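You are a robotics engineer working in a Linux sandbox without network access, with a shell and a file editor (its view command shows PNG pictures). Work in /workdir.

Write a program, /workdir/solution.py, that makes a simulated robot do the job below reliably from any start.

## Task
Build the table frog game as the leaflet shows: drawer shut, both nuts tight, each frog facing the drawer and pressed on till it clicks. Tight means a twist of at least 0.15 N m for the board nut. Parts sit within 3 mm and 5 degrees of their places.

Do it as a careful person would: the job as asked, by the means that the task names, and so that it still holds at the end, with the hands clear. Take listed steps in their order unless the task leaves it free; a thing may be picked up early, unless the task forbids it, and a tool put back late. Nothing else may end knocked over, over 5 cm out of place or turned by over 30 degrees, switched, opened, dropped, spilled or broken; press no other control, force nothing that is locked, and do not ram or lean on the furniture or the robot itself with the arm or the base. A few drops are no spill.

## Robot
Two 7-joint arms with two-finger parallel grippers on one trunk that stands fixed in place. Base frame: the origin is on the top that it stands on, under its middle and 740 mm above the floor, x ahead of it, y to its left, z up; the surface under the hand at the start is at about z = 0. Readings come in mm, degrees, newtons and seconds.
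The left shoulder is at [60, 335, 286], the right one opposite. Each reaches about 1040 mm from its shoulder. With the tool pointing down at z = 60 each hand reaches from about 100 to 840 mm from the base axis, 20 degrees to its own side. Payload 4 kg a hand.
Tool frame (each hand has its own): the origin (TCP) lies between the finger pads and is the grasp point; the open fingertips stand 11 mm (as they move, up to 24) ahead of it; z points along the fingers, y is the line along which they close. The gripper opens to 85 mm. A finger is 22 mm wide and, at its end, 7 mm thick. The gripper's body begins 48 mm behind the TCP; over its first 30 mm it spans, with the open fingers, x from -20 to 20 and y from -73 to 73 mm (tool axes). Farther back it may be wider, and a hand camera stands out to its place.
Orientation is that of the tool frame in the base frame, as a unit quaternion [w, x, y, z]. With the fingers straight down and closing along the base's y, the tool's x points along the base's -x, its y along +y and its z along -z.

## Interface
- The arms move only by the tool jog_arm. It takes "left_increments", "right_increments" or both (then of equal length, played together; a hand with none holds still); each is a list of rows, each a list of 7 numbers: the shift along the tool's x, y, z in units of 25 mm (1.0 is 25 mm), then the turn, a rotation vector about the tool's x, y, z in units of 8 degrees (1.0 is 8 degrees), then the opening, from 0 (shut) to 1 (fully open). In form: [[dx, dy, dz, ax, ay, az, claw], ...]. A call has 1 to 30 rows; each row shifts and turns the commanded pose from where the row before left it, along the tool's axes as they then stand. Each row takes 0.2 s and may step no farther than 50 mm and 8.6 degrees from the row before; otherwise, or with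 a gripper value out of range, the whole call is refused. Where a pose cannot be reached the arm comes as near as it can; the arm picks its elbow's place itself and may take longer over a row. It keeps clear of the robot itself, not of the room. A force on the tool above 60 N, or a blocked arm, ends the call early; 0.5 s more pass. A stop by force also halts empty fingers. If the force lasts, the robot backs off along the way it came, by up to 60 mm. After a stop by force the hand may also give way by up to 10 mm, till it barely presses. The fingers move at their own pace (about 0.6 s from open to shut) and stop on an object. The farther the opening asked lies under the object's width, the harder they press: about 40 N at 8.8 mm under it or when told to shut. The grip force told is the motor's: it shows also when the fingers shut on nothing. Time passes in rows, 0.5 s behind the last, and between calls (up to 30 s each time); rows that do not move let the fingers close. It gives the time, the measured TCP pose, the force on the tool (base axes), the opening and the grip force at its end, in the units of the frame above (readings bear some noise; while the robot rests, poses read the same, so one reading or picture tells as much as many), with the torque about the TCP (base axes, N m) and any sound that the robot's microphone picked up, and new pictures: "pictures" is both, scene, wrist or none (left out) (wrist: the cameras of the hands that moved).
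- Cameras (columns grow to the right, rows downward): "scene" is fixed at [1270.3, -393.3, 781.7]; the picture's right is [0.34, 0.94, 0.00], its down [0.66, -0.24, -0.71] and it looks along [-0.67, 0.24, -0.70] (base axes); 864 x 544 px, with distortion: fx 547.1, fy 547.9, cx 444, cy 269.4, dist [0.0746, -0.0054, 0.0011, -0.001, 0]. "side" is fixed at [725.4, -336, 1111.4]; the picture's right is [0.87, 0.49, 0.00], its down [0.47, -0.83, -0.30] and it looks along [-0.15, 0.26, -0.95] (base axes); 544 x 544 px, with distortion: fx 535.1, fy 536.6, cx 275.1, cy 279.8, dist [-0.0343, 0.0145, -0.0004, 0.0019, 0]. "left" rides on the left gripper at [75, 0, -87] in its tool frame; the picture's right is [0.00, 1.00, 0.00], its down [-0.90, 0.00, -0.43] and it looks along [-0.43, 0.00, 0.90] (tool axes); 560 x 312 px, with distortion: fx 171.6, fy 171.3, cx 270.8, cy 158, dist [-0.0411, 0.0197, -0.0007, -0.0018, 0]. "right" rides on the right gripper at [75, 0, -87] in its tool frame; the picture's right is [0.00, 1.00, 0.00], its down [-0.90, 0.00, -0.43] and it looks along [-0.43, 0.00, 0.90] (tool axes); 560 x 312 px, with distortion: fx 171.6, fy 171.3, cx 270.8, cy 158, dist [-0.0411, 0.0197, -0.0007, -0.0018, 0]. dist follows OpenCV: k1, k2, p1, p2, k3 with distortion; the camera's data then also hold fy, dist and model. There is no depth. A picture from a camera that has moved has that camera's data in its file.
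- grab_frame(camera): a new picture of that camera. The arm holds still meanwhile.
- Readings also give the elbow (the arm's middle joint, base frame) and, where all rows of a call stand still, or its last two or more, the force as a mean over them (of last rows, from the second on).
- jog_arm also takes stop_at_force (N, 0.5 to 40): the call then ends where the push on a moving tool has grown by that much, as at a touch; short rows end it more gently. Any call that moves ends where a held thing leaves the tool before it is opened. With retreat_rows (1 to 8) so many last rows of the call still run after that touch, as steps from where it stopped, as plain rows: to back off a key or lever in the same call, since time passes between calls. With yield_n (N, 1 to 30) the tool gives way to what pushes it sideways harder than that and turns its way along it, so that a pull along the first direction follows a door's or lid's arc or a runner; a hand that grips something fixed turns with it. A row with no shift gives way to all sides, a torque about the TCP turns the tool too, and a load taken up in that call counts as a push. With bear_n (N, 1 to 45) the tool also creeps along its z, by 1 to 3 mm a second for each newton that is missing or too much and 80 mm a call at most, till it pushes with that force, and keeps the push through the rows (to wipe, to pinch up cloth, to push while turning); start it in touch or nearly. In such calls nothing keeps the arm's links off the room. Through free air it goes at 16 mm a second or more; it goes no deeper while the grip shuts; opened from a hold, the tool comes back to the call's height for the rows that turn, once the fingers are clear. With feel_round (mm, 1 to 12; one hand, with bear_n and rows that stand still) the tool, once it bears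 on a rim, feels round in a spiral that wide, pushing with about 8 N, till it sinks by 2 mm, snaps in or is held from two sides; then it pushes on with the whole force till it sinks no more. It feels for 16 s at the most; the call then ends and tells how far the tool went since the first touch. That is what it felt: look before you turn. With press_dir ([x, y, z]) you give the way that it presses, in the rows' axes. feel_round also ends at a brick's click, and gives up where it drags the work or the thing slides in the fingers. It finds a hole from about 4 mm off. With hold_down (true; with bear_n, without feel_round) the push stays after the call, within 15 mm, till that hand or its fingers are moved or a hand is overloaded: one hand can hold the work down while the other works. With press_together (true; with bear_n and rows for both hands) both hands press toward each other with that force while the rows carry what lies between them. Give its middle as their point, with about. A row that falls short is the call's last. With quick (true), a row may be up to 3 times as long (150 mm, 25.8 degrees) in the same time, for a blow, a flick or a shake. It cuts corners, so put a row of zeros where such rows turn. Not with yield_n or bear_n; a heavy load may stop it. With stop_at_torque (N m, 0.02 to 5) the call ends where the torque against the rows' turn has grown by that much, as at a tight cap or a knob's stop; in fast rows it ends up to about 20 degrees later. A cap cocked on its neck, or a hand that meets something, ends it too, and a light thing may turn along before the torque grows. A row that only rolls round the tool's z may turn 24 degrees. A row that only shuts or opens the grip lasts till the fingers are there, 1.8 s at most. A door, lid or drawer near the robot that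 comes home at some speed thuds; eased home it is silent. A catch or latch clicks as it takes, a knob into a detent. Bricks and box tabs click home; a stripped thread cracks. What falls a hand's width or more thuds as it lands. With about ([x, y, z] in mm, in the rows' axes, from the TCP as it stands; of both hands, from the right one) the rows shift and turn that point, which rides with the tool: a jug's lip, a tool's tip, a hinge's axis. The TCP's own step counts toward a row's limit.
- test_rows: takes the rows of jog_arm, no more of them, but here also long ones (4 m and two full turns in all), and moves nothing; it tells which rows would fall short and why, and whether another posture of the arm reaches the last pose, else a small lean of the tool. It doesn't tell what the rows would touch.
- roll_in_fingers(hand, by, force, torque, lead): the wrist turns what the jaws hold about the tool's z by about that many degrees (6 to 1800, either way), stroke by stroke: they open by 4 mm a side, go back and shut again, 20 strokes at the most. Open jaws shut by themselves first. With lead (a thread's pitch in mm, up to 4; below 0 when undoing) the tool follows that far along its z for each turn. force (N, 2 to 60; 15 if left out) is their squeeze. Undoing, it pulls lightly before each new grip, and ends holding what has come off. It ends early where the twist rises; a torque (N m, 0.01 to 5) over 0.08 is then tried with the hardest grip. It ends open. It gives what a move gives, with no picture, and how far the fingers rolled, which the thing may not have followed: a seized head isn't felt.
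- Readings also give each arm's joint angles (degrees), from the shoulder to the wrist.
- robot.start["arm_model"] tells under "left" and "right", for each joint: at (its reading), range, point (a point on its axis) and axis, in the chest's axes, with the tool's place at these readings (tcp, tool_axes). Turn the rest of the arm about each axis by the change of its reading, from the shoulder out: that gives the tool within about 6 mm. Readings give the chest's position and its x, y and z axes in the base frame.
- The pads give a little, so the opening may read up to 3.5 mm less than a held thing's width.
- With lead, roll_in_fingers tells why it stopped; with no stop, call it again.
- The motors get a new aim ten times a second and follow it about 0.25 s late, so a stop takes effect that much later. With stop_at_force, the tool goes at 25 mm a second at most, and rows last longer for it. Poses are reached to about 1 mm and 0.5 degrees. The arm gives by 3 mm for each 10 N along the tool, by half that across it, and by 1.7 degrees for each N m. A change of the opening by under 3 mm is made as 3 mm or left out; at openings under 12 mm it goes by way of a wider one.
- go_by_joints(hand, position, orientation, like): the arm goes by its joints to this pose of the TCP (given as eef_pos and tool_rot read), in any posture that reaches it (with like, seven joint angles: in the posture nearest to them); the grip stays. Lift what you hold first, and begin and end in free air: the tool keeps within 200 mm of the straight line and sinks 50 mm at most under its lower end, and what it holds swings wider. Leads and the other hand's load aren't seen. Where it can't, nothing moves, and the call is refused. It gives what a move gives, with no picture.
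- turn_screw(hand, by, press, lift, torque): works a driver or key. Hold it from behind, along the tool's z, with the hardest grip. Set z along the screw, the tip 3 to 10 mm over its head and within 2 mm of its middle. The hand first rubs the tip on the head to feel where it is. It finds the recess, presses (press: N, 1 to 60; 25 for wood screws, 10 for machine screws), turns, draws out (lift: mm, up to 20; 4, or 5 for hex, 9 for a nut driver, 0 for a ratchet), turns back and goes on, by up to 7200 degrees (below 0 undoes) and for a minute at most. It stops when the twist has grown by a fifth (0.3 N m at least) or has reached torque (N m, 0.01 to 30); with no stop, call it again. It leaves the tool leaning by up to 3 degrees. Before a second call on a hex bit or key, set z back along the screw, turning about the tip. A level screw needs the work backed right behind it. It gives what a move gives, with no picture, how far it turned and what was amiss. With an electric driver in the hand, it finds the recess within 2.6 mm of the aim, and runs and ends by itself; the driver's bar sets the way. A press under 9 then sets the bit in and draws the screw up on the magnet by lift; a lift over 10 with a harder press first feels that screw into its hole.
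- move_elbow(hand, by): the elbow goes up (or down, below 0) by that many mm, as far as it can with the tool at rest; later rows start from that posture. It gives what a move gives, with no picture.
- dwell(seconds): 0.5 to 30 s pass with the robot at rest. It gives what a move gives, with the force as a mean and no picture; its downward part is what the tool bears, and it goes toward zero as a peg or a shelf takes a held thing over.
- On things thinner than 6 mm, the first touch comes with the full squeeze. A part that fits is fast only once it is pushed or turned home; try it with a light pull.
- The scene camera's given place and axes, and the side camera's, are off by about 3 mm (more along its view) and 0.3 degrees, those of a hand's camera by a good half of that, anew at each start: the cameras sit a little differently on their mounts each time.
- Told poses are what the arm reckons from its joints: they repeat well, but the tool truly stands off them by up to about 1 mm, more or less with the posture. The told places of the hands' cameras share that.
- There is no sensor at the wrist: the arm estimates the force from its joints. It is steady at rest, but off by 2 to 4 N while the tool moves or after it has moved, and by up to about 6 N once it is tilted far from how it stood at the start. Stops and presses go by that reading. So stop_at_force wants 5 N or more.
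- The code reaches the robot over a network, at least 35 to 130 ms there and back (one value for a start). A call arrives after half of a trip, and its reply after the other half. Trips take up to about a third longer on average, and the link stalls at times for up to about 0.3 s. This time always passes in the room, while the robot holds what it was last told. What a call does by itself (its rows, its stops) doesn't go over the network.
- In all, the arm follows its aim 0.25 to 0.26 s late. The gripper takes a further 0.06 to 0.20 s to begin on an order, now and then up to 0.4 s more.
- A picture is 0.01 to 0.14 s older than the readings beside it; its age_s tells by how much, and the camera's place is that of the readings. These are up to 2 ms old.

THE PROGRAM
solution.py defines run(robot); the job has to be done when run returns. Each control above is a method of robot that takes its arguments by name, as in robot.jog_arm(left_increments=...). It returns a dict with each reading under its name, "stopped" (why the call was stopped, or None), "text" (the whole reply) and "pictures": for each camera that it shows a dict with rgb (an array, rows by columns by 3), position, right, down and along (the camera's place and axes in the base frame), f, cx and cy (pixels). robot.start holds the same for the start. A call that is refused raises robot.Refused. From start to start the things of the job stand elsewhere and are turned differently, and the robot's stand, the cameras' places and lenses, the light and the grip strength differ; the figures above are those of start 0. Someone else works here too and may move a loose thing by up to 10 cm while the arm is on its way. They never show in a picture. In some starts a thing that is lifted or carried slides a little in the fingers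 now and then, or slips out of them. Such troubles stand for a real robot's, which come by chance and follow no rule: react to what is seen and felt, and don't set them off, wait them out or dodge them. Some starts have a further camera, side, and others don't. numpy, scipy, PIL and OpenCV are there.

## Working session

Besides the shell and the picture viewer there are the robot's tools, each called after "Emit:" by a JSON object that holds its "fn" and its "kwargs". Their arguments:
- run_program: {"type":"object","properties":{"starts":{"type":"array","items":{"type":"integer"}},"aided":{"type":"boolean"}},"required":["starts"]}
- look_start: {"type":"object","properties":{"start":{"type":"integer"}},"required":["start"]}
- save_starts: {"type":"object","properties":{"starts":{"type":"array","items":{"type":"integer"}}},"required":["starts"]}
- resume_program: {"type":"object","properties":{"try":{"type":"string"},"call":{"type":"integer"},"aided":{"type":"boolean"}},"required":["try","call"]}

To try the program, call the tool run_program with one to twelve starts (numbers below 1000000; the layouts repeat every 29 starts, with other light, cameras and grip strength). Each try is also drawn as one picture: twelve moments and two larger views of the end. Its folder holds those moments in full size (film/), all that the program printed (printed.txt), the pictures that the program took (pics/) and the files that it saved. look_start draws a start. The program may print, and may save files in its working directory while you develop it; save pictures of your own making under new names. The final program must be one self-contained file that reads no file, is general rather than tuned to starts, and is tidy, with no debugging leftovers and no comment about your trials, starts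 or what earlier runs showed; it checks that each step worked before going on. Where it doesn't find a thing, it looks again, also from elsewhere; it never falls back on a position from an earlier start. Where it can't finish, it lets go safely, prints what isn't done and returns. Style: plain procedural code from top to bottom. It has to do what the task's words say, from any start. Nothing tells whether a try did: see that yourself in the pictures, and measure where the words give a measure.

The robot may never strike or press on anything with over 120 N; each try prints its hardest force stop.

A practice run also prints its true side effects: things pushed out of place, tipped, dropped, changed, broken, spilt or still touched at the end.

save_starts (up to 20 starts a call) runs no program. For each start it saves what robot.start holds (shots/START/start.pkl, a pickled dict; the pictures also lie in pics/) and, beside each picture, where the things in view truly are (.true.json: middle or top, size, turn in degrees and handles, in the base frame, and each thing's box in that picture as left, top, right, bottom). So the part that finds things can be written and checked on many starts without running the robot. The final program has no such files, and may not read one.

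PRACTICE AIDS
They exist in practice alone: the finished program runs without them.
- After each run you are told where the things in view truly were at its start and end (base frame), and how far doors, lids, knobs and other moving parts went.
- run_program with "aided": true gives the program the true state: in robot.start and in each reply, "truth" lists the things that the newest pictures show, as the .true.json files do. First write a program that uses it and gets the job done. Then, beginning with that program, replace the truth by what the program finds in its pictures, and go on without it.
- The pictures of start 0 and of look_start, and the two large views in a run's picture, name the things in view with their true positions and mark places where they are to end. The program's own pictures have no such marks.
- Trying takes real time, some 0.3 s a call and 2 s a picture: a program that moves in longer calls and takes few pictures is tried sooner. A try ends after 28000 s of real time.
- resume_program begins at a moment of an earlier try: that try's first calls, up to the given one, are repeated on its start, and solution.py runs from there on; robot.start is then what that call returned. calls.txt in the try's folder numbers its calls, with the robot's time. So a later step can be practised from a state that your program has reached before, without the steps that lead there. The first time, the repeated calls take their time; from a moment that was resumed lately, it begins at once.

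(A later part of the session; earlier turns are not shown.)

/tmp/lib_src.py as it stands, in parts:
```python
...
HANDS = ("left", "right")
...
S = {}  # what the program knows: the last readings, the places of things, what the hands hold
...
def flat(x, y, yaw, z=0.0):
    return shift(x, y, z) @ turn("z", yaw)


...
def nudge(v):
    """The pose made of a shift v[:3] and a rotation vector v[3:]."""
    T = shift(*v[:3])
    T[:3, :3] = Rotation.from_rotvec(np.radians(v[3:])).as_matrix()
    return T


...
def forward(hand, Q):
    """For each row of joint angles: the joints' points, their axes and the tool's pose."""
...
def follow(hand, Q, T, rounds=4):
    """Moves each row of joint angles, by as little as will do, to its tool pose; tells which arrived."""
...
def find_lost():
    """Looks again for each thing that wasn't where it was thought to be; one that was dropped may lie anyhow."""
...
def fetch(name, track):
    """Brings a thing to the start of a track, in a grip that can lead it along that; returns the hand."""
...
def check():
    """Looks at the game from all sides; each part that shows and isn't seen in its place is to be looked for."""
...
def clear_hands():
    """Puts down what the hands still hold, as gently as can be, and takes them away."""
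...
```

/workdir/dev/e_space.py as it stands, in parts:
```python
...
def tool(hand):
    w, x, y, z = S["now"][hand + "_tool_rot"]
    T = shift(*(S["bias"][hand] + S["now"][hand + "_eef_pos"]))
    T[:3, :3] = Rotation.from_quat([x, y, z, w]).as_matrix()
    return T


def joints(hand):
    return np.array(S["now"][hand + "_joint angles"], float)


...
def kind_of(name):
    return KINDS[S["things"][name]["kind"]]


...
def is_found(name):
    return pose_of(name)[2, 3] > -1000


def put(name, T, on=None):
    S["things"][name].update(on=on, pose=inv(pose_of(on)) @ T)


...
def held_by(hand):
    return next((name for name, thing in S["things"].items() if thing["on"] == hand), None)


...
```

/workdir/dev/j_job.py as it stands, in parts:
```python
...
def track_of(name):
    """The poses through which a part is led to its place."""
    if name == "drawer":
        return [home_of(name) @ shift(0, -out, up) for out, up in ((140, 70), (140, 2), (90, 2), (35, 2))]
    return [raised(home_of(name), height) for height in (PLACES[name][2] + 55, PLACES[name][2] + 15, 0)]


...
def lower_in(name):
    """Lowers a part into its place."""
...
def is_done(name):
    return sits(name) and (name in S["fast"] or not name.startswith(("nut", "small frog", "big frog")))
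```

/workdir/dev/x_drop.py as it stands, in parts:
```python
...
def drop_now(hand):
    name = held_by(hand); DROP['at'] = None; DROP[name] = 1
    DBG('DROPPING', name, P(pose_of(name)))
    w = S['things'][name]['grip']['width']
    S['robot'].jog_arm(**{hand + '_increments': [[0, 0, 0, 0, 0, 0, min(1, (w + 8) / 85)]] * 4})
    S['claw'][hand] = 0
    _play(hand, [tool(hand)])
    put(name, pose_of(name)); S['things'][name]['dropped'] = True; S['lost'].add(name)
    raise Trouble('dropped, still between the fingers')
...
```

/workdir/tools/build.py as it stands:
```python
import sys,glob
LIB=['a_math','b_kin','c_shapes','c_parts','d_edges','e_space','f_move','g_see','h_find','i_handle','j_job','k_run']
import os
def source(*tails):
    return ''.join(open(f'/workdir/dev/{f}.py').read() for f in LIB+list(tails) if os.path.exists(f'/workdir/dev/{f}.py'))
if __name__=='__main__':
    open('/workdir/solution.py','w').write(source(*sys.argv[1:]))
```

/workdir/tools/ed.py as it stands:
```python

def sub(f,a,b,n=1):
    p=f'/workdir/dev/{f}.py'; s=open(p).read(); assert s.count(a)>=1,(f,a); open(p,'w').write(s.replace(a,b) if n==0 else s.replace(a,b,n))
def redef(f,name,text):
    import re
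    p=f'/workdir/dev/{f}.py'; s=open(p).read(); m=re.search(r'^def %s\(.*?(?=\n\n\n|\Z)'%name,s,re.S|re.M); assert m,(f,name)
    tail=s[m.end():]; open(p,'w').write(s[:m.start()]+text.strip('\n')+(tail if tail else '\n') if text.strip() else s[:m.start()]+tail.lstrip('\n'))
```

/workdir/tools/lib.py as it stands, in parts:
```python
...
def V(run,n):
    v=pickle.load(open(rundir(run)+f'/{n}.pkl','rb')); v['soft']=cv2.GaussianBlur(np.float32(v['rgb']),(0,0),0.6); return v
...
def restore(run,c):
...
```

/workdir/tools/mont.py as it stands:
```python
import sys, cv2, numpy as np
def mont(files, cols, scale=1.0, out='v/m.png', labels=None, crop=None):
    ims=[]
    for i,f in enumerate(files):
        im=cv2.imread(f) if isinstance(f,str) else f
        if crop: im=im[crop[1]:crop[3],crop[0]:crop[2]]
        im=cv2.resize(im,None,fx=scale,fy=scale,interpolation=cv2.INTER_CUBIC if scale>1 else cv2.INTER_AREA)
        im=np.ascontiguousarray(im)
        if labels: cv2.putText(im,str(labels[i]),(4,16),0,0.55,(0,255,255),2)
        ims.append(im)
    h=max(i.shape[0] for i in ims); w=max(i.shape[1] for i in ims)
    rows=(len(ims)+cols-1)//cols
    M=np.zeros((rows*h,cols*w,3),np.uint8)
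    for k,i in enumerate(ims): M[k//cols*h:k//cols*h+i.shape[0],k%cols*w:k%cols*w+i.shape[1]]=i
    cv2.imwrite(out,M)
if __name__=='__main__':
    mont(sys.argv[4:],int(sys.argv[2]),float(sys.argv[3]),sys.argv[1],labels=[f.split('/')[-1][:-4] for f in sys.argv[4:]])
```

Emit:
{"fn": "run_program", "kwargs": {"starts": [10,11,12,13,14,15], "aided": true}}

```text
start 10: the program crashed; ended at 369 s after 142 calls; force stops 0; side effects: none; picture: runs/024_start10/film.png
truly, at the start (base frame, mm): frog game cabinet middle [453.0, 22.0, 40.0], turned 101.0 degrees; lane drawer middle [909.0, -124.0, 19.0], turned 154.0 degrees; lane divider middle [657.0, -65.0, 26.0], turned -12.0 degrees; lane divider middle [668.0, -16.0, 26.0], turned -12.0 degrees; painted backboard middle [678.0, 33.0, 74.0], turned -12.0 degrees; hole board middle [206.0, -39.0, 19.0], turned -10.0 degrees; mill wheel middle [363.0, -172.0, 13.0], turned 1.0 degrees; board nut middle [150.0, 161.0, 7.0], turned 162.0 degrees; board nut middle [33.0, -189.0, 7.0], turned 136.0 degrees; big brass frog middle [237.0, -213.0, 19.0], turned 128.0 degrees; small brass frog middle [147.0, -250.0, 14.0], turned 1.0 degrees; small brass frog middle [290.0, 95.0, 14.0], turned -134.0 degrees; leaflet middle [395.0, 281.0, 133.0], turned 1.0 degrees; board holder middle [668.0, -16.0, 11.0], turned -12.0 degrees
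truly, at the end (base frame, mm): frog game cabinet middle [451.0, -52.0, 40.0], turned 30.0 degrees; lane drawer middle [514.0, -164.0, 25.0], turned 28.0 degrees; lane divider middle [657.0, -65.0, 26.0], turned -12.0 degrees; lane divider middle [668.0, -16.0, 26.0], turned -12.0 degrees; painted backboard middle [678.0, 33.0, 74.0], turned -12.0 degrees; hole board middle [206.0, -39.0, 19.0], turned -10.0 degrees; mill wheel middle [363.0, -172.0, 13.0], turned 1.0 degrees; board nut middle [150.0, 161.0, 7.0], turned 162.0 degrees; board nut middle [33.0, -189.0, 7.0], turned 136.0 degrees; big brass frog middle [237.0, -213.0, 19.0], turned 128.0 degrees; small brass frog middle [147.0, -250.0, 14.0], turned 1.0 degrees; small brass frog middle [290.0, 95.0, 14.0], turned -134.0 degrees; leaflet middle [395.0, 281.0, 133.0], turned 1.0 degrees
dropped, still between the fingers
Traceback (most recent call last):
  File "solution.py", line 2173, in run
    if not persist(build, 3):
           ~~~~~~~^^^^^^^^^^
  File "solution.py", line 2149, in persist
    if step():
       ~~~~^^
  File "solution.py", line 2161, in build
    if not persist(lambda: is_done(name) or step(name), 20):
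           ~~~~~~~^^^^^^^^^^^^^^^^^^^^^^^^^^^^^^^^^^^^^^^^^
  File "solution.py", line 2148, in persist
    find_lost()
    ~~~~~~~~~^^
  File "solution.py", line 1623, in find_lost
    find_again(name)
    ~~~~~~~~~~^^^^^^
  File "solution.py", line 1381, in find_again
    spots = [last] * is_found(name) + [pose_of(bearer)[:3, 3] for bearer in ("cabinet", "holder") if bearer != name]
            ~~~~~~~^~~~~~~~~~~~~~~~
TypeError: can't multiply sequence by non-int of type 'numpy.bool'

start 11: the program crashed; ended at 314 s after 92 calls; force stops 0; side effects: frog cabinet is still touched; picture: runs/024_start11/film.png
truly, at the start (base frame, mm): frog game cabinet middle [484.0, 46.0, 40.0], turned 0.0 degrees; lane drawer middle [884.0, -173.0, 19.0], turned 75.0 degrees; lane divider middle [670.0, 1.0, 26.0], turned -9.0 degrees; lane divider middle [678.0, 50.0, 26.0], turned -9.0 degrees; painted backboard middle [686.0, 99.0, 74.0], turned -9.0 degrees; hole board middle [184.0, 97.0, 19.0], turned -82.0 degrees; mill wheel middle [499.0, -126.0, 13.0], turned 117.0 degrees; board nut middle [37.0, 110.0, 7.0], turned -33.0 degrees; board nut middle [335.0, -196.0, 7.0], turned -146.0 degrees; big brass frog middle [222.0, -92.0, 19.0], turned -106.0 degrees; small brass frog middle [139.0, -66.0, 14.0], turned 124.0 degrees; small brass frog middle [300.0, 160.0, 14.0], turned 133.0 degrees; leaflet middle [524.0, 324.0, 133.0], turned -3.0 degrees; board holder middle [678.0, 50.0, 11.0], turned -9.0 degrees
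truly, at the end (base frame, mm): frog game cabinet middle [336.0, -398.0, 394.0], turned 150.0 degrees; lane drawer middle [884.0, -173.0, 19.0], turned 75.0 degrees; lane divider middle [670.0, 1.0, 26.0], turned -9.0 degrees; lane divider middle [678.0, 50.0, 26.0], turned -9.0 degrees; painted backboard middle [686.0, 99.0, 74.0], turned -9.0 degrees; hole board middle [184.0, 97.0, 19.0], turned -82.0 degrees; mill wheel middle [499.0, -126.0, 13.0], turned 117.0 degrees; board nut middle [37.0, 110.0, 7.0], turned -33.0 degrees; board nut middle [335.0, -196.0, 7.0], turned -146.0 degrees; big brass frog middle [222.0, -92.0, 19.0], turned -106.0 degrees; small brass frog middle [139.0, -66.0, 14.0], turned 124.0 degrees; small brass frog middle [300.0, 160.0, 14.0], turned 133.0 degrees; leaflet middle [524.0, 324.0, 133.0], turned -3.0 degrees
dropped, still between the fingers
Traceback (most recent call last):
  File "solution.py", line 2173, in run
    if not persist(build, 3):
           ~~~~~~~^^^^^^^^^^
  File "solution.py", line 2149, in persist
    if step():
       ~~~~^^
  File "solution.py", line 2161, in build
    if not persist(lambda: is_done(name) or step(name), 20):
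           ~~~~~~~^^^^^^^^^^^^^^^^^^^^^^^^^^^^^^^^^^^^^^^^^
  File "solution.py", line 2148, in persist
    find_lost()
    ~~~~~~~~~^^
  File "solution.py", line 1623, in find_lost
    find_again(name)
    ~~~~~~~~~~^^^^^^
  File "solution.py", line 1381, in find_again
    spots = [last] * is_found(name) + [pose_of(bearer)[:3, 3] for bearer in ("cabinet", "holder") if bearer != name]
            ~~~~~~~^~~~~~~~~~~~~~~~
TypeError: can't multiply sequence by non-int of type 'numpy.bool'

start 12: the program crashed; ended at 322 s after 112 calls; force stops 0; side effects: none; picture: runs/024_start12/film.png
truly, at the start (base frame, mm): frog game cabinet middle [482.0, -14.0, 40.0], turned 0.0 degrees; lane drawer middle [938.0, 27.0, 19.0], turned -27.0 degrees; lane divider middle [687.0, -121.0, 26.0], turned -19.0 degrees; lane divider middle [703.0, -73.0, 26.0], turned -19.0 degrees; painted backboard middle [719.0, -26.0, 74.0], turned -19.0 degrees; hole board middle [288.0, 47.0, 19.0], turned -85.0 degrees; mill wheel middle [539.0, -203.0, 13.0], turned -134.0 degrees; board nut middle [155.0, -11.0, 7.0], turned 94.0 degrees; board nut middle [186.0, -166.0, 7.0], turned -167.0 degrees; big brass frog middle [90.0, 95.0, 19.0], turned 145.0 degrees; small brass frog middle [278.0, -303.0, 14.0], turned -95.0 degrees; small brass frog middle [428.0, -149.0, 14.0], turned 103.0 degrees; leaflet middle [353.0, 286.0, 133.0], turned 1.0 degrees; board holder middle [703.0, -73.0, 11.0], turned -19.0 degrees
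truly, at the end (base frame, mm): frog game cabinet middle [476.0, -51.0, 40.0], turned -31.0 degrees; lane drawer middle [938.0, 27.0, 19.0], turned -27.0 degrees; lane divider middle [687.0, -121.0, 26.0], turned -19.0 degrees; lane divider middle [703.0, -73.0, 26.0], turned -19.0 degrees; painted backboard middle [719.0, -26.0, 74.0], turned -19.0 degrees; hole board middle [288.0, 47.0, 19.0], turned -85.0 degrees; mill wheel middle [539.0, -203.0, 13.0], turned -134.0 degrees; board nut middle [155.0, -11.0, 7.0], turned 94.0 degrees; board nut middle [186.0, -166.0, 7.0], turned -167.0 degrees; big brass frog middle [90.0, 95.0, 19.0], turned 145.0 degrees; small brass frog middle [278.0, -303.0, 14.0], turned -95.0 degrees; small brass frog middle [269.0, -101.0, 14.0], turned 130.0 degrees; leaflet middle [353.0, 286.0, 133.0], turned 1.0 degrees
the cabinet slipped out of the fingers
Traceback (most recent call last):
  File "solution.py", line 2173, in run
    if not persist(build, 3):
           ~~~~~~~^^^^^^^^^^
  File "solution.py", line 2149, in persist
    if step():
       ~~~~^^
  File "solution.py", line 2161, in build
    if not persist(lambda: is_done(name) or step(name), 20):
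           ~~~~~~~^^^^^^^^^^^^^^^^^^^^^^^^^^^^^^^^^^^^^^^^^
  File "solution.py", line 2148, in persist
    find_lost()
    ~~~~~~~~~^^
  File "solution.py", line 1623, in find_lost
    find_again(name)
    ~~~~~~~~~~^^^^^^
  File "solution.py", line 1381, in find_again
    spots = [last] * is_found(name) + [pose_of(bearer)[:3, 3] for bearer in ("cabinet", "holder") if bearer != name]
            ~~~~~~~^~~~~~~~~~~~~~~~
TypeError: can't multiply sequence by non-int of type 'numpy.bool'

start 13: the program crashed; ended at 339 s after 118 calls; force stops 0; side effects: none; picture: runs/024_start13/film.png
truly, at the start (base frame, mm): frog game cabinet middle [539.0, 33.0, 40.0], turned -99.0 degrees; lane drawer middle [941.0, -147.0, 19.0], turned 171.0 degrees; lane divider middle [742.0, -132.0, 26.0], turned 0.0 degrees; lane divider middle [742.0, -82.0, 26.0], turned 0.0 degrees; painted backboard middle [742.0, -32.0, 74.0], turned 0.0 degrees; hole board middle [303.0, 44.0, 19.0], turned -2.0 degrees; mill wheel middle [228.0, -290.0, 13.0], turned -71.0 degrees; board nut middle [203.0, 152.0, 7.0], turned 172.0 degrees; board nut middle [396.0, -165.0, 7.0], turned -1.0 degrees; big brass frog middle [132.0, -68.0, 28.0], turned 13.0 degrees; small brass frog middle [144.0, 125.0, 14.0], turned -99.0 degrees; small brass frog middle [342.0, -134.0, 14.0], turned 76.0 degrees; leaflet middle [609.0, 273.0, 133.0], turned 5.0 degrees
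truly, at the end (base frame, mm): frog game cabinet middle [526.0, -49.0, 40.0], turned 0.0 degrees; lane drawer middle [523.0, -215.0, 19.0], turned 0.0 degrees; lane divider middle [742.0, -132.0, 26.0], turned 0.0 degrees; lane divider middle [742.0, -82.0, 26.0], turned 0.0 degrees; painted backboard middle [742.0, -32.0, 74.0], turned 0.0 degrees; hole board middle [303.0, 44.0, 19.0], turned -2.0 degrees; mill wheel middle [228.0, -290.0, 13.0], turned -71.0 degrees; board nut middle [203.0, 152.0, 7.0], turned 172.0 degrees; board nut middle [396.0, -165.0, 7.0], turned -1.0 degrees; big brass frog middle [132.0, -68.0, 28.0], turned 13.0 degrees; small brass frog middle [144.0, 125.0, 14.0], turned -99.0 degrees; small brass frog middle [342.0, -134.0, 14.0], turned 76.0 degrees
the drawer slipped out of the fingers
Traceback (most recent call last):
  File "solution.py", line 2173, in run
    if not persist(build, 3):
           ~~~~~~~^^^^^^^^^^
  File "solution.py", line 2149, in persist
    if step():
       ~~~~^^
  File "solution.py", line 2161, in build
    if not persist(lambda: is_done(name) or step(name), 20):
           ~~~~~~~^^^^^^^^^^^^^^^^^^^^^^^^^^^^^^^^^^^^^^^^^
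  File "solution.py", line 2148, in persist
    find_lost()
    ~~~~~~~~~^^
  File "solution.py", line 1623, in find_lost
    find_again(name)
    ~~~~~~~~~~^^^^^^
  File "solution.py", line 1381, in find_again
    spots = [last] * is_found(name) + [pose_of(bearer)[:3, 3] for bearer in ("cabinet", "holder") if bearer != name]
            ~~~~~~~^~~~~~~~~~~~~~~~
TypeError: can't multiply sequence by non-int of type 'numpy.bool'

start 14: the program crashed; ended at 473 s after 184 calls; force stops 0; side effects: none; picture: runs/024_start14/film.png
truly, at the start (base frame, mm): frog game cabinet middle [420.0, 46.0, 40.0], turned 169.0 degrees; lane drawer middle [878.0, -147.0, 19.0], turned 5.0 degrees; lane divider middle [647.0, -191.0, 26.0], turned -18.0 degrees; lane divider middle [662.0, -144.0, 26.0], turned -18.0 degrees; painted backboard middle [677.0, -96.0, 74.0], turned -18.0 degrees; hole board middle [178.0, -40.0, 19.0], turned -18.0 degrees; mill wheel middle [539.0, -94.0, 13.0], turned -62.0 degrees; board nut middle [231.0, 149.0, 7.0], turned 103.0 degrees; board nut middle [35.0, 186.0, 7.0], turned 37.0 degrees; big brass frog middle [279.0, -211.0, 19.0], turned 10.0 degrees; small brass frog middle [68.0, -230.0, 14.0], turned 31.0 degrees; small brass frog middle [261.0, -339.0, 14.0], turned 177.0 degrees; leaflet middle [410.0, 290.0, 133.0], turned 0.0 degrees
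truly, at the end (base frame, mm): frog game cabinet middle [400.0, -101.0, 40.0], turned 179.0 degrees; lane drawer middle [400.0, -75.0, 30.0], turned 179.0 degrees; lane divider middle [426.0, -93.0, 32.0], turned -91.0 degrees; lane divider middle [662.0, -143.0, 26.0], turned -17.0 degrees; painted backboard middle [680.0, -86.0, 74.0], turned -18.0 degrees; hole board middle [178.0, -40.0, 19.0], turned -18.0 degrees; mill wheel middle [539.0, -94.0, 13.0], turned -62.0 degrees; board nut middle [231.0, 149.0, 7.0], turned 103.0 degrees; board nut middle [35.0, 186.0, 7.0], turned 37.0 degrees; big brass frog middle [279.0, -211.0, 19.0], turned 10.0 degrees; small brass frog middle [68.0, -230.0, 14.0], turned 31.0 degrees; small brass frog middle [261.0, -339.0, 14.0], turned 177.0 degrees; leaflet middle [410.0, 290.0, 133.0], turned 0.0 degrees
the divider 2 slipped out of the fingers
Traceback (most recent call last):
  File "solution.py", line 2173, in run
    if not persist(build, 3):
           ~~~~~~~^^^^^^^^^^
  File "solution.py", line 2149, in persist
    if step():
       ~~~~^^
  File "solution.py", line 2161, in build
    if not persist(lambda: is_done(name) or step(name), 20):
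           ~~~~~~~^^^^^^^^^^^^^^^^^^^^^^^^^^^^^^^^^^^^^^^^^
  File "solution.py", line 2148, in persist
    find_lost()
    ~~~~~~~~~^^
  File "solution.py", line 1623, in find_lost
    find_again(name)
    ~~~~~~~~~~^^^^^^
  File "solution.py", line 1381, in find_again
    spots = [last] * is_found(name) + [pose_of(bearer)[:3, 3] for bearer in ("cabinet", "holder") if bearer != name]
            ~~~~~~~^~~~~~~~~~~~~~~~
TypeError: can't multiply sequence by non-int of type 'numpy.bool'

start 15: the program crashed; ended at 409 s after 163 calls; force stops 0; side effects: none; picture: runs/024_start15/film.png
truly, at the start (base frame, mm): frog game cabinet middle [462.0, -199.0, 40.0], turned 63.0 degrees; lane drawer middle [880.0, -233.0, 19.0], turned 119.0 degrees; lane divider middle [688.0, -75.0, 26.0], turned 13.0 degrees; lane divider middle [676.0, -26.0, 26.0], turned 13.0 degrees; painted backboard middle [665.0, 23.0, 74.0], turned 13.0 degrees; hole board middle [205.0, 76.0, 19.0], turned 4.0 degrees; mill wheel middle [512.0, -24.0, 13.0], turned -152.0 degrees; board nut middle [192.0, -31.0, 7.0], turned -108.0 degrees; board nut middle [187.0, -93.0, 7.0], turned 45.0 degrees; big brass frog middle [276.0, -158.0, 19.0], turned -137.0 degrees; small brass frog middle [66.0, -238.0, 14.0], turned -113.0 degrees; small brass frog middle [344.0, 27.0, 14.0], turned 180.0 degrees; leaflet middle [538.0, 266.0, 133.0], turned -3.0 degrees; board holder middle [676.0, -26.0, 11.0], turned 13.0 degrees
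truly, at the end (base frame, mm): frog game cabinet middle [450.0, -189.0, 40.0], turned 70.0 degrees; lane drawer middle [474.0, -198.0, 30.0], turned 70.0 degrees; lane divider middle [681.0, -76.0, 26.0], turned 13.0 degrees; lane divider middle [676.0, -26.0, 26.0], turned 13.0 degrees; painted backboard middle [665.0, 23.0, 74.0], turned 13.0 degrees; hole board middle [205.0, 76.0, 19.0], turned 4.0 degrees; mill wheel middle [512.0, -24.0, 13.0], turned -152.0 degrees; board nut middle [192.0, -31.0, 7.0], turned -108.0 degrees; board nut middle [187.0, -93.0, 7.0], turned 45.0 degrees; big brass frog middle [276.0, -158.0, 19.0], turned -137.0 degrees; small brass frog middle [66.0, -238.0, 14.0], turned -113.0 degrees; small brass frog middle [344.0, 27.0, 14.0], turned 180.0 degrees
the cabinet isn't where it was
the divider 1 slipped out of the fingers
Traceback (most recent call last):
  File "solution.py", line 2173, in run
    if not persist(build, 3):
           ~~~~~~~^^^^^^^^^^
  File "solution.py", line 2149, in persist
    if step():
       ~~~~^^
  File "solution.py", line 2161, in build
    if not persist(lambda: is_done(name) or step(name), 20):
           ~~~~~~~^^^^^^^^^^^^^^^^^^^^^^^^^^^^^^^^^^^^^^^^^
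  File "solution.py", line 2148, in persist
    find_lost()
    ~~~~~~~~~^^
  File "solution.py", line 1623, in find_lost
    find_again(name)
    ~~~~~~~~~~^^^^^^
  File "solution.py", line 1381, in find_again
    spots = [last] * is_found(name) + [pose_of(bearer)[:3, 3] for bearer in ("cabinet", "holder") if bearer != name]
            ~~~~~~~^~~~~~~~~~~~~~~~
TypeError: can't multiply sequence by non-int of type 'numpy.bool'
```

```bash
cd /workdir && python3 - <<'EOF'
exec(open('/workdir/tools/ed.py').read())
sub('h_find','spots = [last] * is_found(name) +','spots = ([last] if is_found(name) else []) +')
sub('x_drop','min(1, (w + 8) / 85)]] * 4','min(1, (w + (8 if name != "cabinet" and name != "drawer" else 45)) / 85)]] * 4')
EOF
cat > tools/mock.py <<'EOF'
exec(open('/workdir/tools/lib.py').read())
class Mock:
    """kinematic stand-in; pictures come from a list of stored views"""
    class Refused(Exception): pass
    def __init__(s,views): s.views=views; s.start={'pictures':{}}; s.n=0; s.width=None
    def setq(s,h,q):
        T=forward(h,q)[2][0]; x,y,z,w=Rotation.from_matrix(T[:3,:3]).as_quat()
        S['now']={**S['now'],h+'_joint angles':q,h+'_eef_pos':T[:3,3]-S['bias'][h],h+'_tool_rot':[w,x,y,z],'stopped':None,h+'_ft_force':[0,0,0],h+'_grip_force':0}
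        return S['now']
    def go_by_joints(s,hand,like,**k): return s.setq(hand,np.array(like))
    def jog_arm(s,**k):
        for h in HANDS:
            if h+'_increments' in k:
                q=joints(h); T=tool(h)
                for r in k[h+'_increments']:
                    assert np.linalg.norm(r[:3])*25<=50 and np.linalg.norm(r[3:6])*8<=8.6,r
                    T=T@nudge([*np.multiply(r[:3],25),*np.multiply(r[3:6],8)]); q=follow(h,q,T,6)[0][0]
                s.setq(h,q)
                if r[6]>0 or not held_by(h): S['now'][h+'_gripper_width']=r[6]*85 if r[6]>0 else s.width or 0
        return S['now']
    def roll_in_fingers(s,**k): return {**S['now'],'stopped':'twist'}
def mock(run,c,calls):
    restore(run,c); views=[V(run,'v%04d'%c) for c in calls]; m=Mock(views); S['robot']=m
    def lk(cam): m.n+=1; return views[m.n%len(views)]
    globals()['look']=lk; return m
EOF
cat > /tmp/a6.py <<'EOF'
exec(open('/workdir/tools/mock.py').read())
m=mock('23_0',175,[173,175]); name='divider 1'
S['things'][name]['dropped']=True; S['lost'].add(name); find_lost()
try: lower_in(name)
except Trouble as t: print('T',t)
S['lost'].clear()
put(name,flat(560,-250,30)@kind_of(name)['rests'][1])
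_l=locate; locate=lambda *a,**k:None; see_held=lambda *a:None
_p=pick
def pick(n,o): m.width=o['width']; _p(n,o)
print(fetch(name,track_of(name)))
clear_hands()
locate=_l
m=mock('23_2',197,[195,197]); S['things'][name]['dropped']=True; S['lost'].add(name); find_lost(); print(S['things'][name]['on'],is_done(name))
m=mock('23_5',554,[547,550,552,554]); name='backboard'; S['things'][name]['dropped']=True; S['lost'].add(name); find_lost()
m.width=8; locate=lambda *a,**k:None; print(fetch(name,track_of(name))); locate=_l
print(check())
EOF
python3 /tmp/a6.py 2>&1 | cut -c1-200 | tail -42; for s in 10 12 13 14 15; do grep -h "slid \|TROUBLE\|DROPPING" runs/024_start$s/log.txt | cut -c1-140 | head -8; done
```

```text
 472.9 c175   dragged [635.7 51.8 38.4 | yaw -30.0 tilt 15.0] [0, 0, 0]
T the divider 1 had to be drawn into the open
 472.9 c175 fetch divider 1 50 0 []
 472.9 c175 handover divider 1 ('divider 1', 'right', 33) ('divider 1', 'left', 13)
 472.9 c175 pick divider 1 ('divider 1', 'right', 33) 18 [567.8 -263.4 3.0 | yaw 30.0 tilt 90.0] [527.1 -269.0 24.4 | yaw 30.0 tilt 0.0]
 472.9 c175   grasp [-0.00 -0.00 0.00 | 0.00 -0.00 0.00] opening 31.0 of 31 0
 472.9 c175 pick divider 1 ('divider 1', 'left', 13) 7 [419.5 29.7 326.6 | yaw -12.7 tilt 45.9] [432.1 54.2 353.4 | yaw -12.7 tilt 45.9]
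 472.9 c175   grasp [-0.00 -0.00 0.00 | 0.00 -0.00 -0.00] opening 6.0 of 6 0
 472.9 c175 fetch divider 1 50 1 ['7']
left
 472.9 c175   set down divider 1 [0.00 -0.00 -2.00 | 0.00 0.00 0.00] [0, 0, 0]
 504.4 c197   best divider 1 [('1.41 0.98', '[374.3 -6.9 15.9 | yaw -90.2 tilt 3.3]'), ('0.80 0.72', '[397.6 -69.1 83.9 | yaw 134.2 tilt 70.2]')] ERR -1.0 -0.5 -0.7 y-0.2 t3.3
 504.4 c197   best divider 1 [('1.45 0.99', '[376.2 -7.0 15.7 | yaw -89.9 tilt 2.4]'), ('0.87 0.65', '[381.4 40.3 62.6 | yaw -173.9 tilt 89.3]')] ERR -0.1 -0.5 -0.8 y0.1 t2.4
drawer True
1474.1 c554   best backboard [('1.07 0.77', '[673.4 -98.8 6.2 | yaw -138.3 tilt 37.8]'), ('0.80 0.60', '[674.8 -100.4 1.7 | yaw 41.5 tilt 88.1]')] ERR -0.5 -0.7 0.8 y179.7 t-0.2
1474.1 c554   best backboard [('1.15 0.84', '[673.6 -98.7 6.1 | yaw -138.2 tilt 38.4]'), ('0.75 0.55', '[675.6 -99.5 1.0 | yaw 41.8 tilt 87.4]')] ERR -0.7 -0.2 0.2 y179.8 t0.4
1474.1 c554 fetch backboard 11 4 ['25', '28', '37']
1474.1 c554 pick backboard ('backboard', 'left', 3) 25 [673.6 -98.7 6.1 | yaw 41.8 tilt 38.4] [650.2 -19.6 98.8 | yaw 41.8 tilt 38.4]
1474.1 c554   grasp [0.00 -0.00 -0.00 | 0.00 0.00 -0.00] opening 8.0 of 8 0
left
1474.1 c554   locate cabinet 0.56 [-0.43 0.21 0.90 | 0.16 -0.11 0.07]  4 ERR -1.1 -0.7 0.4 y0.2 t0.1
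1474.1 c554   locate drawer 0.50 [0.31 -0.23 0.19 | 0.81 -0.00 0.31]  4 ERR -0.7 -0.3 0.4 y0.4 t1.0
1474.1 c554   check drawer [0.94 -1.50 -0.01 | 0.89 0.24 0.18]
1474.1 c554   locate cabinet 0.56 [0.04 0.08 -0.01 | 0.01 0.01 0.02]  4 ERR -1.2 -0.7 0.4 y0.2 t0.1
1474.1 c554   locate board 0.66 [0.21 0.15 -0.34 | 0.28 -0.20 0.07]  4 ERR -0.2 -1.1 0.3 y0.0 t0.3
1474.1 c554   locate small frog 1 0.62 [0.37 0.32 -0.14 | 0.16 0.14 -0.76] others 0.57 4 ERR -1.4 0.3 -0.2 y-0.5 t0.1
1474.1 c554   check small frog 1 [0.78 0.48 -0.33 | -0.10 0.19 -0.50]
1474.1 c554   locate cabinet 0.57 [-0.14 -0.11 0.10 | -0.07 0.04 0.01]  4 ERR -1.1 -0.8 0.5 y0.2 t0.1
1474.1 c554   locate board 0.65 [0.63 -0.01 -0.64 | -0.05 -0.10 0.00]  4 ERR -0.4 -0.6 -0.3 y0.0 t0.3
1474.1 c554   locate small frog 2 0.63 [-0.35 0.51 -0.06 | 0.05 0.16 2.73] others 0.53 4 ERR -1.4 -0.8 0.7 y1.8 t0.6
1474.1 c554   check small frog 2 [-0.20 0.59 0.65 | 0.48 0.03 2.78]
1474.1 c554   locate cabinet 0.57 [-0.21 -0.06 0.19 | -0.01 0.06 -0.01]  4 ERR -1.0 -0.9 0.7 y0.2 t0.0
1474.1 c554   locate board 0.66 [0.03 0.06 -0.13 | -0.05 -0.07 -0.05]  4 ERR -0.4 -0.7 -0.2 y-0.0 t0.3
1474.1 c554   locate big frog 0.63 [0.73 1.46 0.61 | 1.65 0.10 1.55] others 0.49 4 ERR -2.1 0.4 0.1 y0.8 t0.5
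1474.1 c554   check big frog [0.97 1.08 -0.18 | 0.31 -0.11 0.78]
1474.1 c554   locate cabinet 0.57 [0.01 -0.01 0.03 | 0.01 0.02 0.03]  4 ERR -1.0 -0.9 0.7 y0.3 t0.0
1474.1 c554   locate board 0.66 [-0.02 0.05 -0.04 | -0.00 -0.02 -0.03]  4 ERR -0.4 -0.7 -0.2 y-0.0 t0.3
1474.1 c554   locate wheel 0.68 [0.58 0.67 -0.92 | -1.04 0.12 -0.35]  4 ERR -2.2 -0.5 -0.6 y0.7 t-1.8
1474.1 c554   check wheel [1.02 0.34 -0.84 | -3.20 0.00 -0.28]
1474.1 c554   locate backboard 0.00 [-0.00 -0.00 0.00 | -0.00 0.00 0.00]  4 ERR! -376.0 502.0 317.5 y-12.0 t-38.0
1474.1 c554   check backboard [486.38 55.53 247.07 | 0.01 -0.04 -76.26]
False
 361.5 c134 DROPPING drawer [517.3 -165.8 13.1 | yaw 29.8 tilt 0.1]
 364.0 c136 TROUBLE dropped, still between the fingers
 314.7 c105 DROPPING cabinet [474.9 -49.4 29.7 | yaw -30.2 tilt 0.4]
 317.5 c107 TROUBLE the cabinet slipped out of the fingers
 334.4 c113 TROUBLE the drawer slipped out of the fingers
 337.5 c116   slid [-1.25 0.93 0.62 | -0.01 0.15 0.04] [-0.3, 1.2, -2.3]
 342.8 c118   slid [-0.03 0.52 0.33 | -0.49 -0.38 -0.07] [-1.3, 0.8, -2.1]
 431.7 c159   slid [-0.49 0.55 2.53 | 0.10 0.11 0.39] [-1.2, 1.1, -0.3]
 433.0 c160   slid [-0.43 0.33 2.22 | -0.06 0.43 0.06] [-0.6, 0.6, -0.5]
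 467.0 c177 DROPPING divider 2 [663.1 -141.8 36.2 | yaw -17.9 tilt 5.1]
 469.6 c179 TROUBLE the divider 2 slipped out of the fingers
 296.1 c108 TROUBLE the cabinet isn't where it was
 348.2 c130   slid [-3.86 -2.84 -1.17 | 0.40 0.09 -2.51] [5.0, 3.5, -1.7]
 354.1 c132   slid [0.57 0.55 1.77 | 0.08 0.12 -0.17] [4.3, 1.2, -2.5]
 401.8 c156 DROPPING divider 1 [686.9 -75.2 169.6 | yaw 13.9 tilt 1.2]
 404.8 c158 TROUBLE the divider 1 slipped out of the fingers
```

```bash
cd /workdir && ls dev tools && wc -l dev/*.py && cat dev/c1.py dev/x_drop.py dev/x_dbg.py
```

```text
dev:
a_math.py
b_kin.py
c1.py
c_parts.py
c_shapes.py
d_edges.py
e_space.py
f_move.py
g_see.py
h_find.py
i_handle.py
j_job.py
k_run.py
t0.py
t1.py
t10.py
t2.py
t3.py
t4.py
t5.py
t6.py
t7.py
t8.py
t9.py
x_dbg.py
x_drop.py
x_exp.py

tools:
build.py
cam.py
ed.py
layouts.py
lg.sh
lib.py
meas.py
mock.py
mont.py
replay.py
shares.py
show.py
slides.py
vw.py
    85 dev/a_math.py
    93 dev/b_kin.py
     3 dev/c1.py
   187 dev/c_parts.py
   130 dev/c_shapes.py
   148 dev/d_edges.py
   212 dev/e_space.py
   122 dev/f_move.py
    73 dev/g_see.py
   383 dev/h_find.py
   443 dev/i_handle.py
   231 dev/j_job.py
    73 dev/k_run.py
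    26 dev/t0.py
    21 dev/t1.py
    11 dev/t10.py
     6 dev/t2.py
     7 dev/t3.py
     7 dev/t4.py
    22 dev/t5.py
    22 dev/t6.py
     5 dev/t7.py
    18 dev/t8.py
     6 dev/t9.py
    74 dev/x_dbg.py
    33 dev/x_drop.py
    65 dev/x_exp.py
  2506 total

SEED = 1
CHANCES = {'cabinet': 0.3, 'drawer': 0.3, 'divider': 0.7, 'board': 0.4, 'nut': 0.3, 'small frog': 0.15, 'big frog': 0.15, 'wheel': 0.3, 'backboard': 0.8}


DROP = {'rng': None, 'at': None}
DROP_CHANCE = CHANCES
_pick, _play, _swing = pick, play, swing
def pick(name, option):
    if DROP['rng'] is None: DROP['rng'] = np.random.default_rng(int(abs(S['robot'].start['left_eef_pos'][2]) * 10) + SEED)
    rng = DROP['rng']; kind = S['things'][name]['kind']
    DROP['at'] = None
    if rng.random() < DROP_CHANCE.get(kind, 0) and DROP.get(name, 0) < 1 and S['things'][name]['on'] not in HANDS:
        DROP['at'] = 0 if rng.random() < 0.35 else int(rng.integers(1, 9)); DROP['name'] = name
    _pick(name, option)
def drop_now(hand):
    name = held_by(hand); DROP['at'] = None; DROP[name] = 1
    DBG('DROPPING', name, P(pose_of(name)))
    w = S['things'][name]['grip']['width']
    S['robot'].jog_arm(**{hand + '_increments': [[0, 0, 0, 0, 0, 0, min(1, (w + (8 if name != "cabinet" and name != "drawer" else 45)) / 85)]] * 4})
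    S['claw'][hand] = 0
    _play(hand, [tool(hand)])
    put(name, pose_of(name)); S['things'][name]['dropped'] = True; S['lost'].add(name)
    raise Trouble('dropped, still between the fingers')
def due(hand):
    if DROP['at'] is None or held_by(hand) != DROP['name']: return False
    DROP['at'] -= 1
    return DROP['at'] < 0
def play(hand, poses, **limits):
    if len(poses) > 2 and due(hand):
        _play(hand, poses[:int(DROP['rng'].integers(len(poses) // 2, len(poses) + 1))], **limits); drop_now(hand)
    return _play(hand, poses, **limits)
def swing(hand, goal, depth=0):
    r = _swing(hand, goal, depth)
    if depth == 0 and due(hand): drop_now(hand)
    return r


import pickle, time, sys, os
np.set_printoptions(precision=2, suppress=True, linewidth=170)
def P(T):
    return '[%.1f %.1f %.1f | yaw %.1f tilt %.1f]' % (*T[:3, 3], yaw_of(T), np.degrees(np.arccos(min(1, abs(T[2, 2])))))
def D(T):
    return '[%.2f %.2f %.2f | %.2f %.2f %.2f]' % (*T[:3, 3], *rotvec(T))
def DBG(*a):
    line = '%6.1f c%d ' % (S['now'].get('t', 0), S.get('calls', 0)) + ' '.join(str(x) for x in a)
    if S.get('log'): open('log.txt', 'a').write(line + '\n')
    else: print(line)
TRUE_KIND = {'frog game cabinet': 'cabinet', 'lane drawer': 'drawer', 'lane divider': 'divider', 'painted backboard': 'backboard', 'hole board': 'board', 'mill wheel': 'wheel', 'board nut': 'nut', 'big brass frog': 'big frog', 'small brass frog': 'small frog', 'leaflet': 'leaflet', 'board holder': 'holder'}
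def things_from_truth(truth):
    S['things'] = {}
    count = {}
    for t in truth:
        k = TRUE_KIND[t['name']]; count[k] = count.get(k, 0) + 1
        name = k + ' %d' % count[k] if k in ('divider', 'nut', 'small frog') else k
        T = flat(*t['centre'][:2], t['yaw'], 10 if k in ('divider', 'backboard') else 0)
        S['things'][name] = {'kind': k, 'on': None, 'pose': T, 'true': t}
    if 'holder' not in S['things']:
        S['things']['holder'] = {'kind': 'holder', 'on': None, 'pose': pose_of('backboard') @ shift(0, -50, -10)}
CENTRE = {'cabinet': (0, 0, 40), 'backboard': (0, 0, 64), 'divider': (0, 0, 15.5), 'drawer': (0, 0, 19), 'board': (0, 0, 18.5), 'wheel': (0, 0, 12.7), 'nut': (0, 0, 6.5), 'big frog': (0, -1.7, 28), 'small frog': (0, -1.2, 21.5), 'holder': (0, 0, 11)}
def ERR(name, T):
    kind = S['things'][name]['kind']; c = apply(T, CENTRE.get(kind, (0, 0, 0)))
    ts = [t for t in S.get('truth', []) if TRUE_KIND.get(t['name']) == kind]
    if not ts: return ''
    t = min(ts, key=lambda t: np.linalg.norm(c - t['centre']))
    e = c - t['centre']; dy = (yaw_of(T) - t['yaw'] + KINDS[kind]['symmetry'] / 2) % KINDS[kind]['symmetry'] - KINDS[kind]['symmetry'] / 2
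    dt = np.degrees(np.arccos(np.clip(T[2, 2], -1, 1))) - t['tilt']
    return 'ERR%s %.1f %.1f %.1f y%.1f t%.1f' % ('!' if np.abs(e).max() > 2.5 or (kind not in ('nut',) and t['tilt'] < 20 and abs(dy) > 3) else '', *e, dy, dt)
def save_view(name, view):
    pickle.dump({k: v for k, v in view.items() if k != 'soft'}, open(name + '.pkl', 'wb'))
class Spy:
    """counts calls and logs stops"""
    def __init__(self, robot): self.robot = robot; self.Refused = robot.Refused; self.start = robot.start
    def __getattr__(self, name):
        def f(**k):
            S['calls'] = S.get('calls', 0) + 1
            try: r = getattr(self.robot, name)(**k)
            except self.Refused as e:
                S['calls'] -= 1; DBG('    REFUSED', name, e, {a: np.round(b, 1) for a, b in k.items() if 'increments' not in a and a != 'hand'}, 'from', joints(k['hand']) if 'hand' in k else ''); raise
            if r.get('truth'): S['truth'] = r['truth']
            extra = [l for l in r.get('text', '').split('\n') if l and not l.startswith(('left_', 'right_', 't:', 'chest', 'stops so far')) and 'joints allow' not in l] if name != 'grab_frame' else []
            if r.get('stopped') or extra: DBG('    <%s>' % name, {a: b for a, b in k.items() if 'increments' not in a and a not in ('position', 'orientation', 'like')}, ' / '.join(extra).replace('the force on the tool changed by as much as was asked', 'touch').replace("; the commanded pose now lies on the row's line, as far along as the tool got", '')[:600])
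            return r
        return f
_look = look
def look(camera):
    v = _look(camera)
    S['pics'] = S.get('pics', 0) + 1
    if S.get('log'):
        w = {k: x for k, x in v.items() if k not in ('soft',)}; w['things'] = {n: dict(t) for n, t in S['things'].items()}; w['poses'] = {n: pose_of(n) for n in S['things']}; w['S'] = {k: x for k, x in S.items() if k not in ('robot', 'now', 'ground')}; w['now'] = {k: x for k, x in S['now'].items() if k not in ('pictures', 'truth', 'arm_model')}
        pickle.dump(w, open('v%04d.pkl' % S['calls'], 'wb'))
    return v
def checkpoint(name):
    pickle.dump({k: v for k, v in S.items() if k not in ('robot', 'now', 'ground')}, open('ck_%s.pkl' % name.replace(' ', '_'), 'wb'))
    DBG('== checkpoint', name, 'cpu %.0f' % time.process_time(), 'pics', S.get('pics'))
def dev_begin(robot, ck=None):
    if ck:
        d = pickle.load(open(ck, 'rb')); S.update(d.get('S', d)); S.update(robot=Spy(robot), now=robot.start, ground=TABLE)
        robot.start.setdefault('pictures', {}); robot.start['pictures'] = dict.fromkeys(['scene'])
    else: begin(Spy(robot))
    S['log'] = True


def true_report():
    truth = {}
    for camera in ('scene', 'side', 'left', 'right'):
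        try: r = S['robot'].robot.grab_frame(camera=camera)
        except Exception as e: continue
        for t in r.get('truth') or []: truth[t['name'], tuple(t['centre'])] = t
    pickle.dump(list(truth.values()), open('truth_end.pkl', 'wb'))
```

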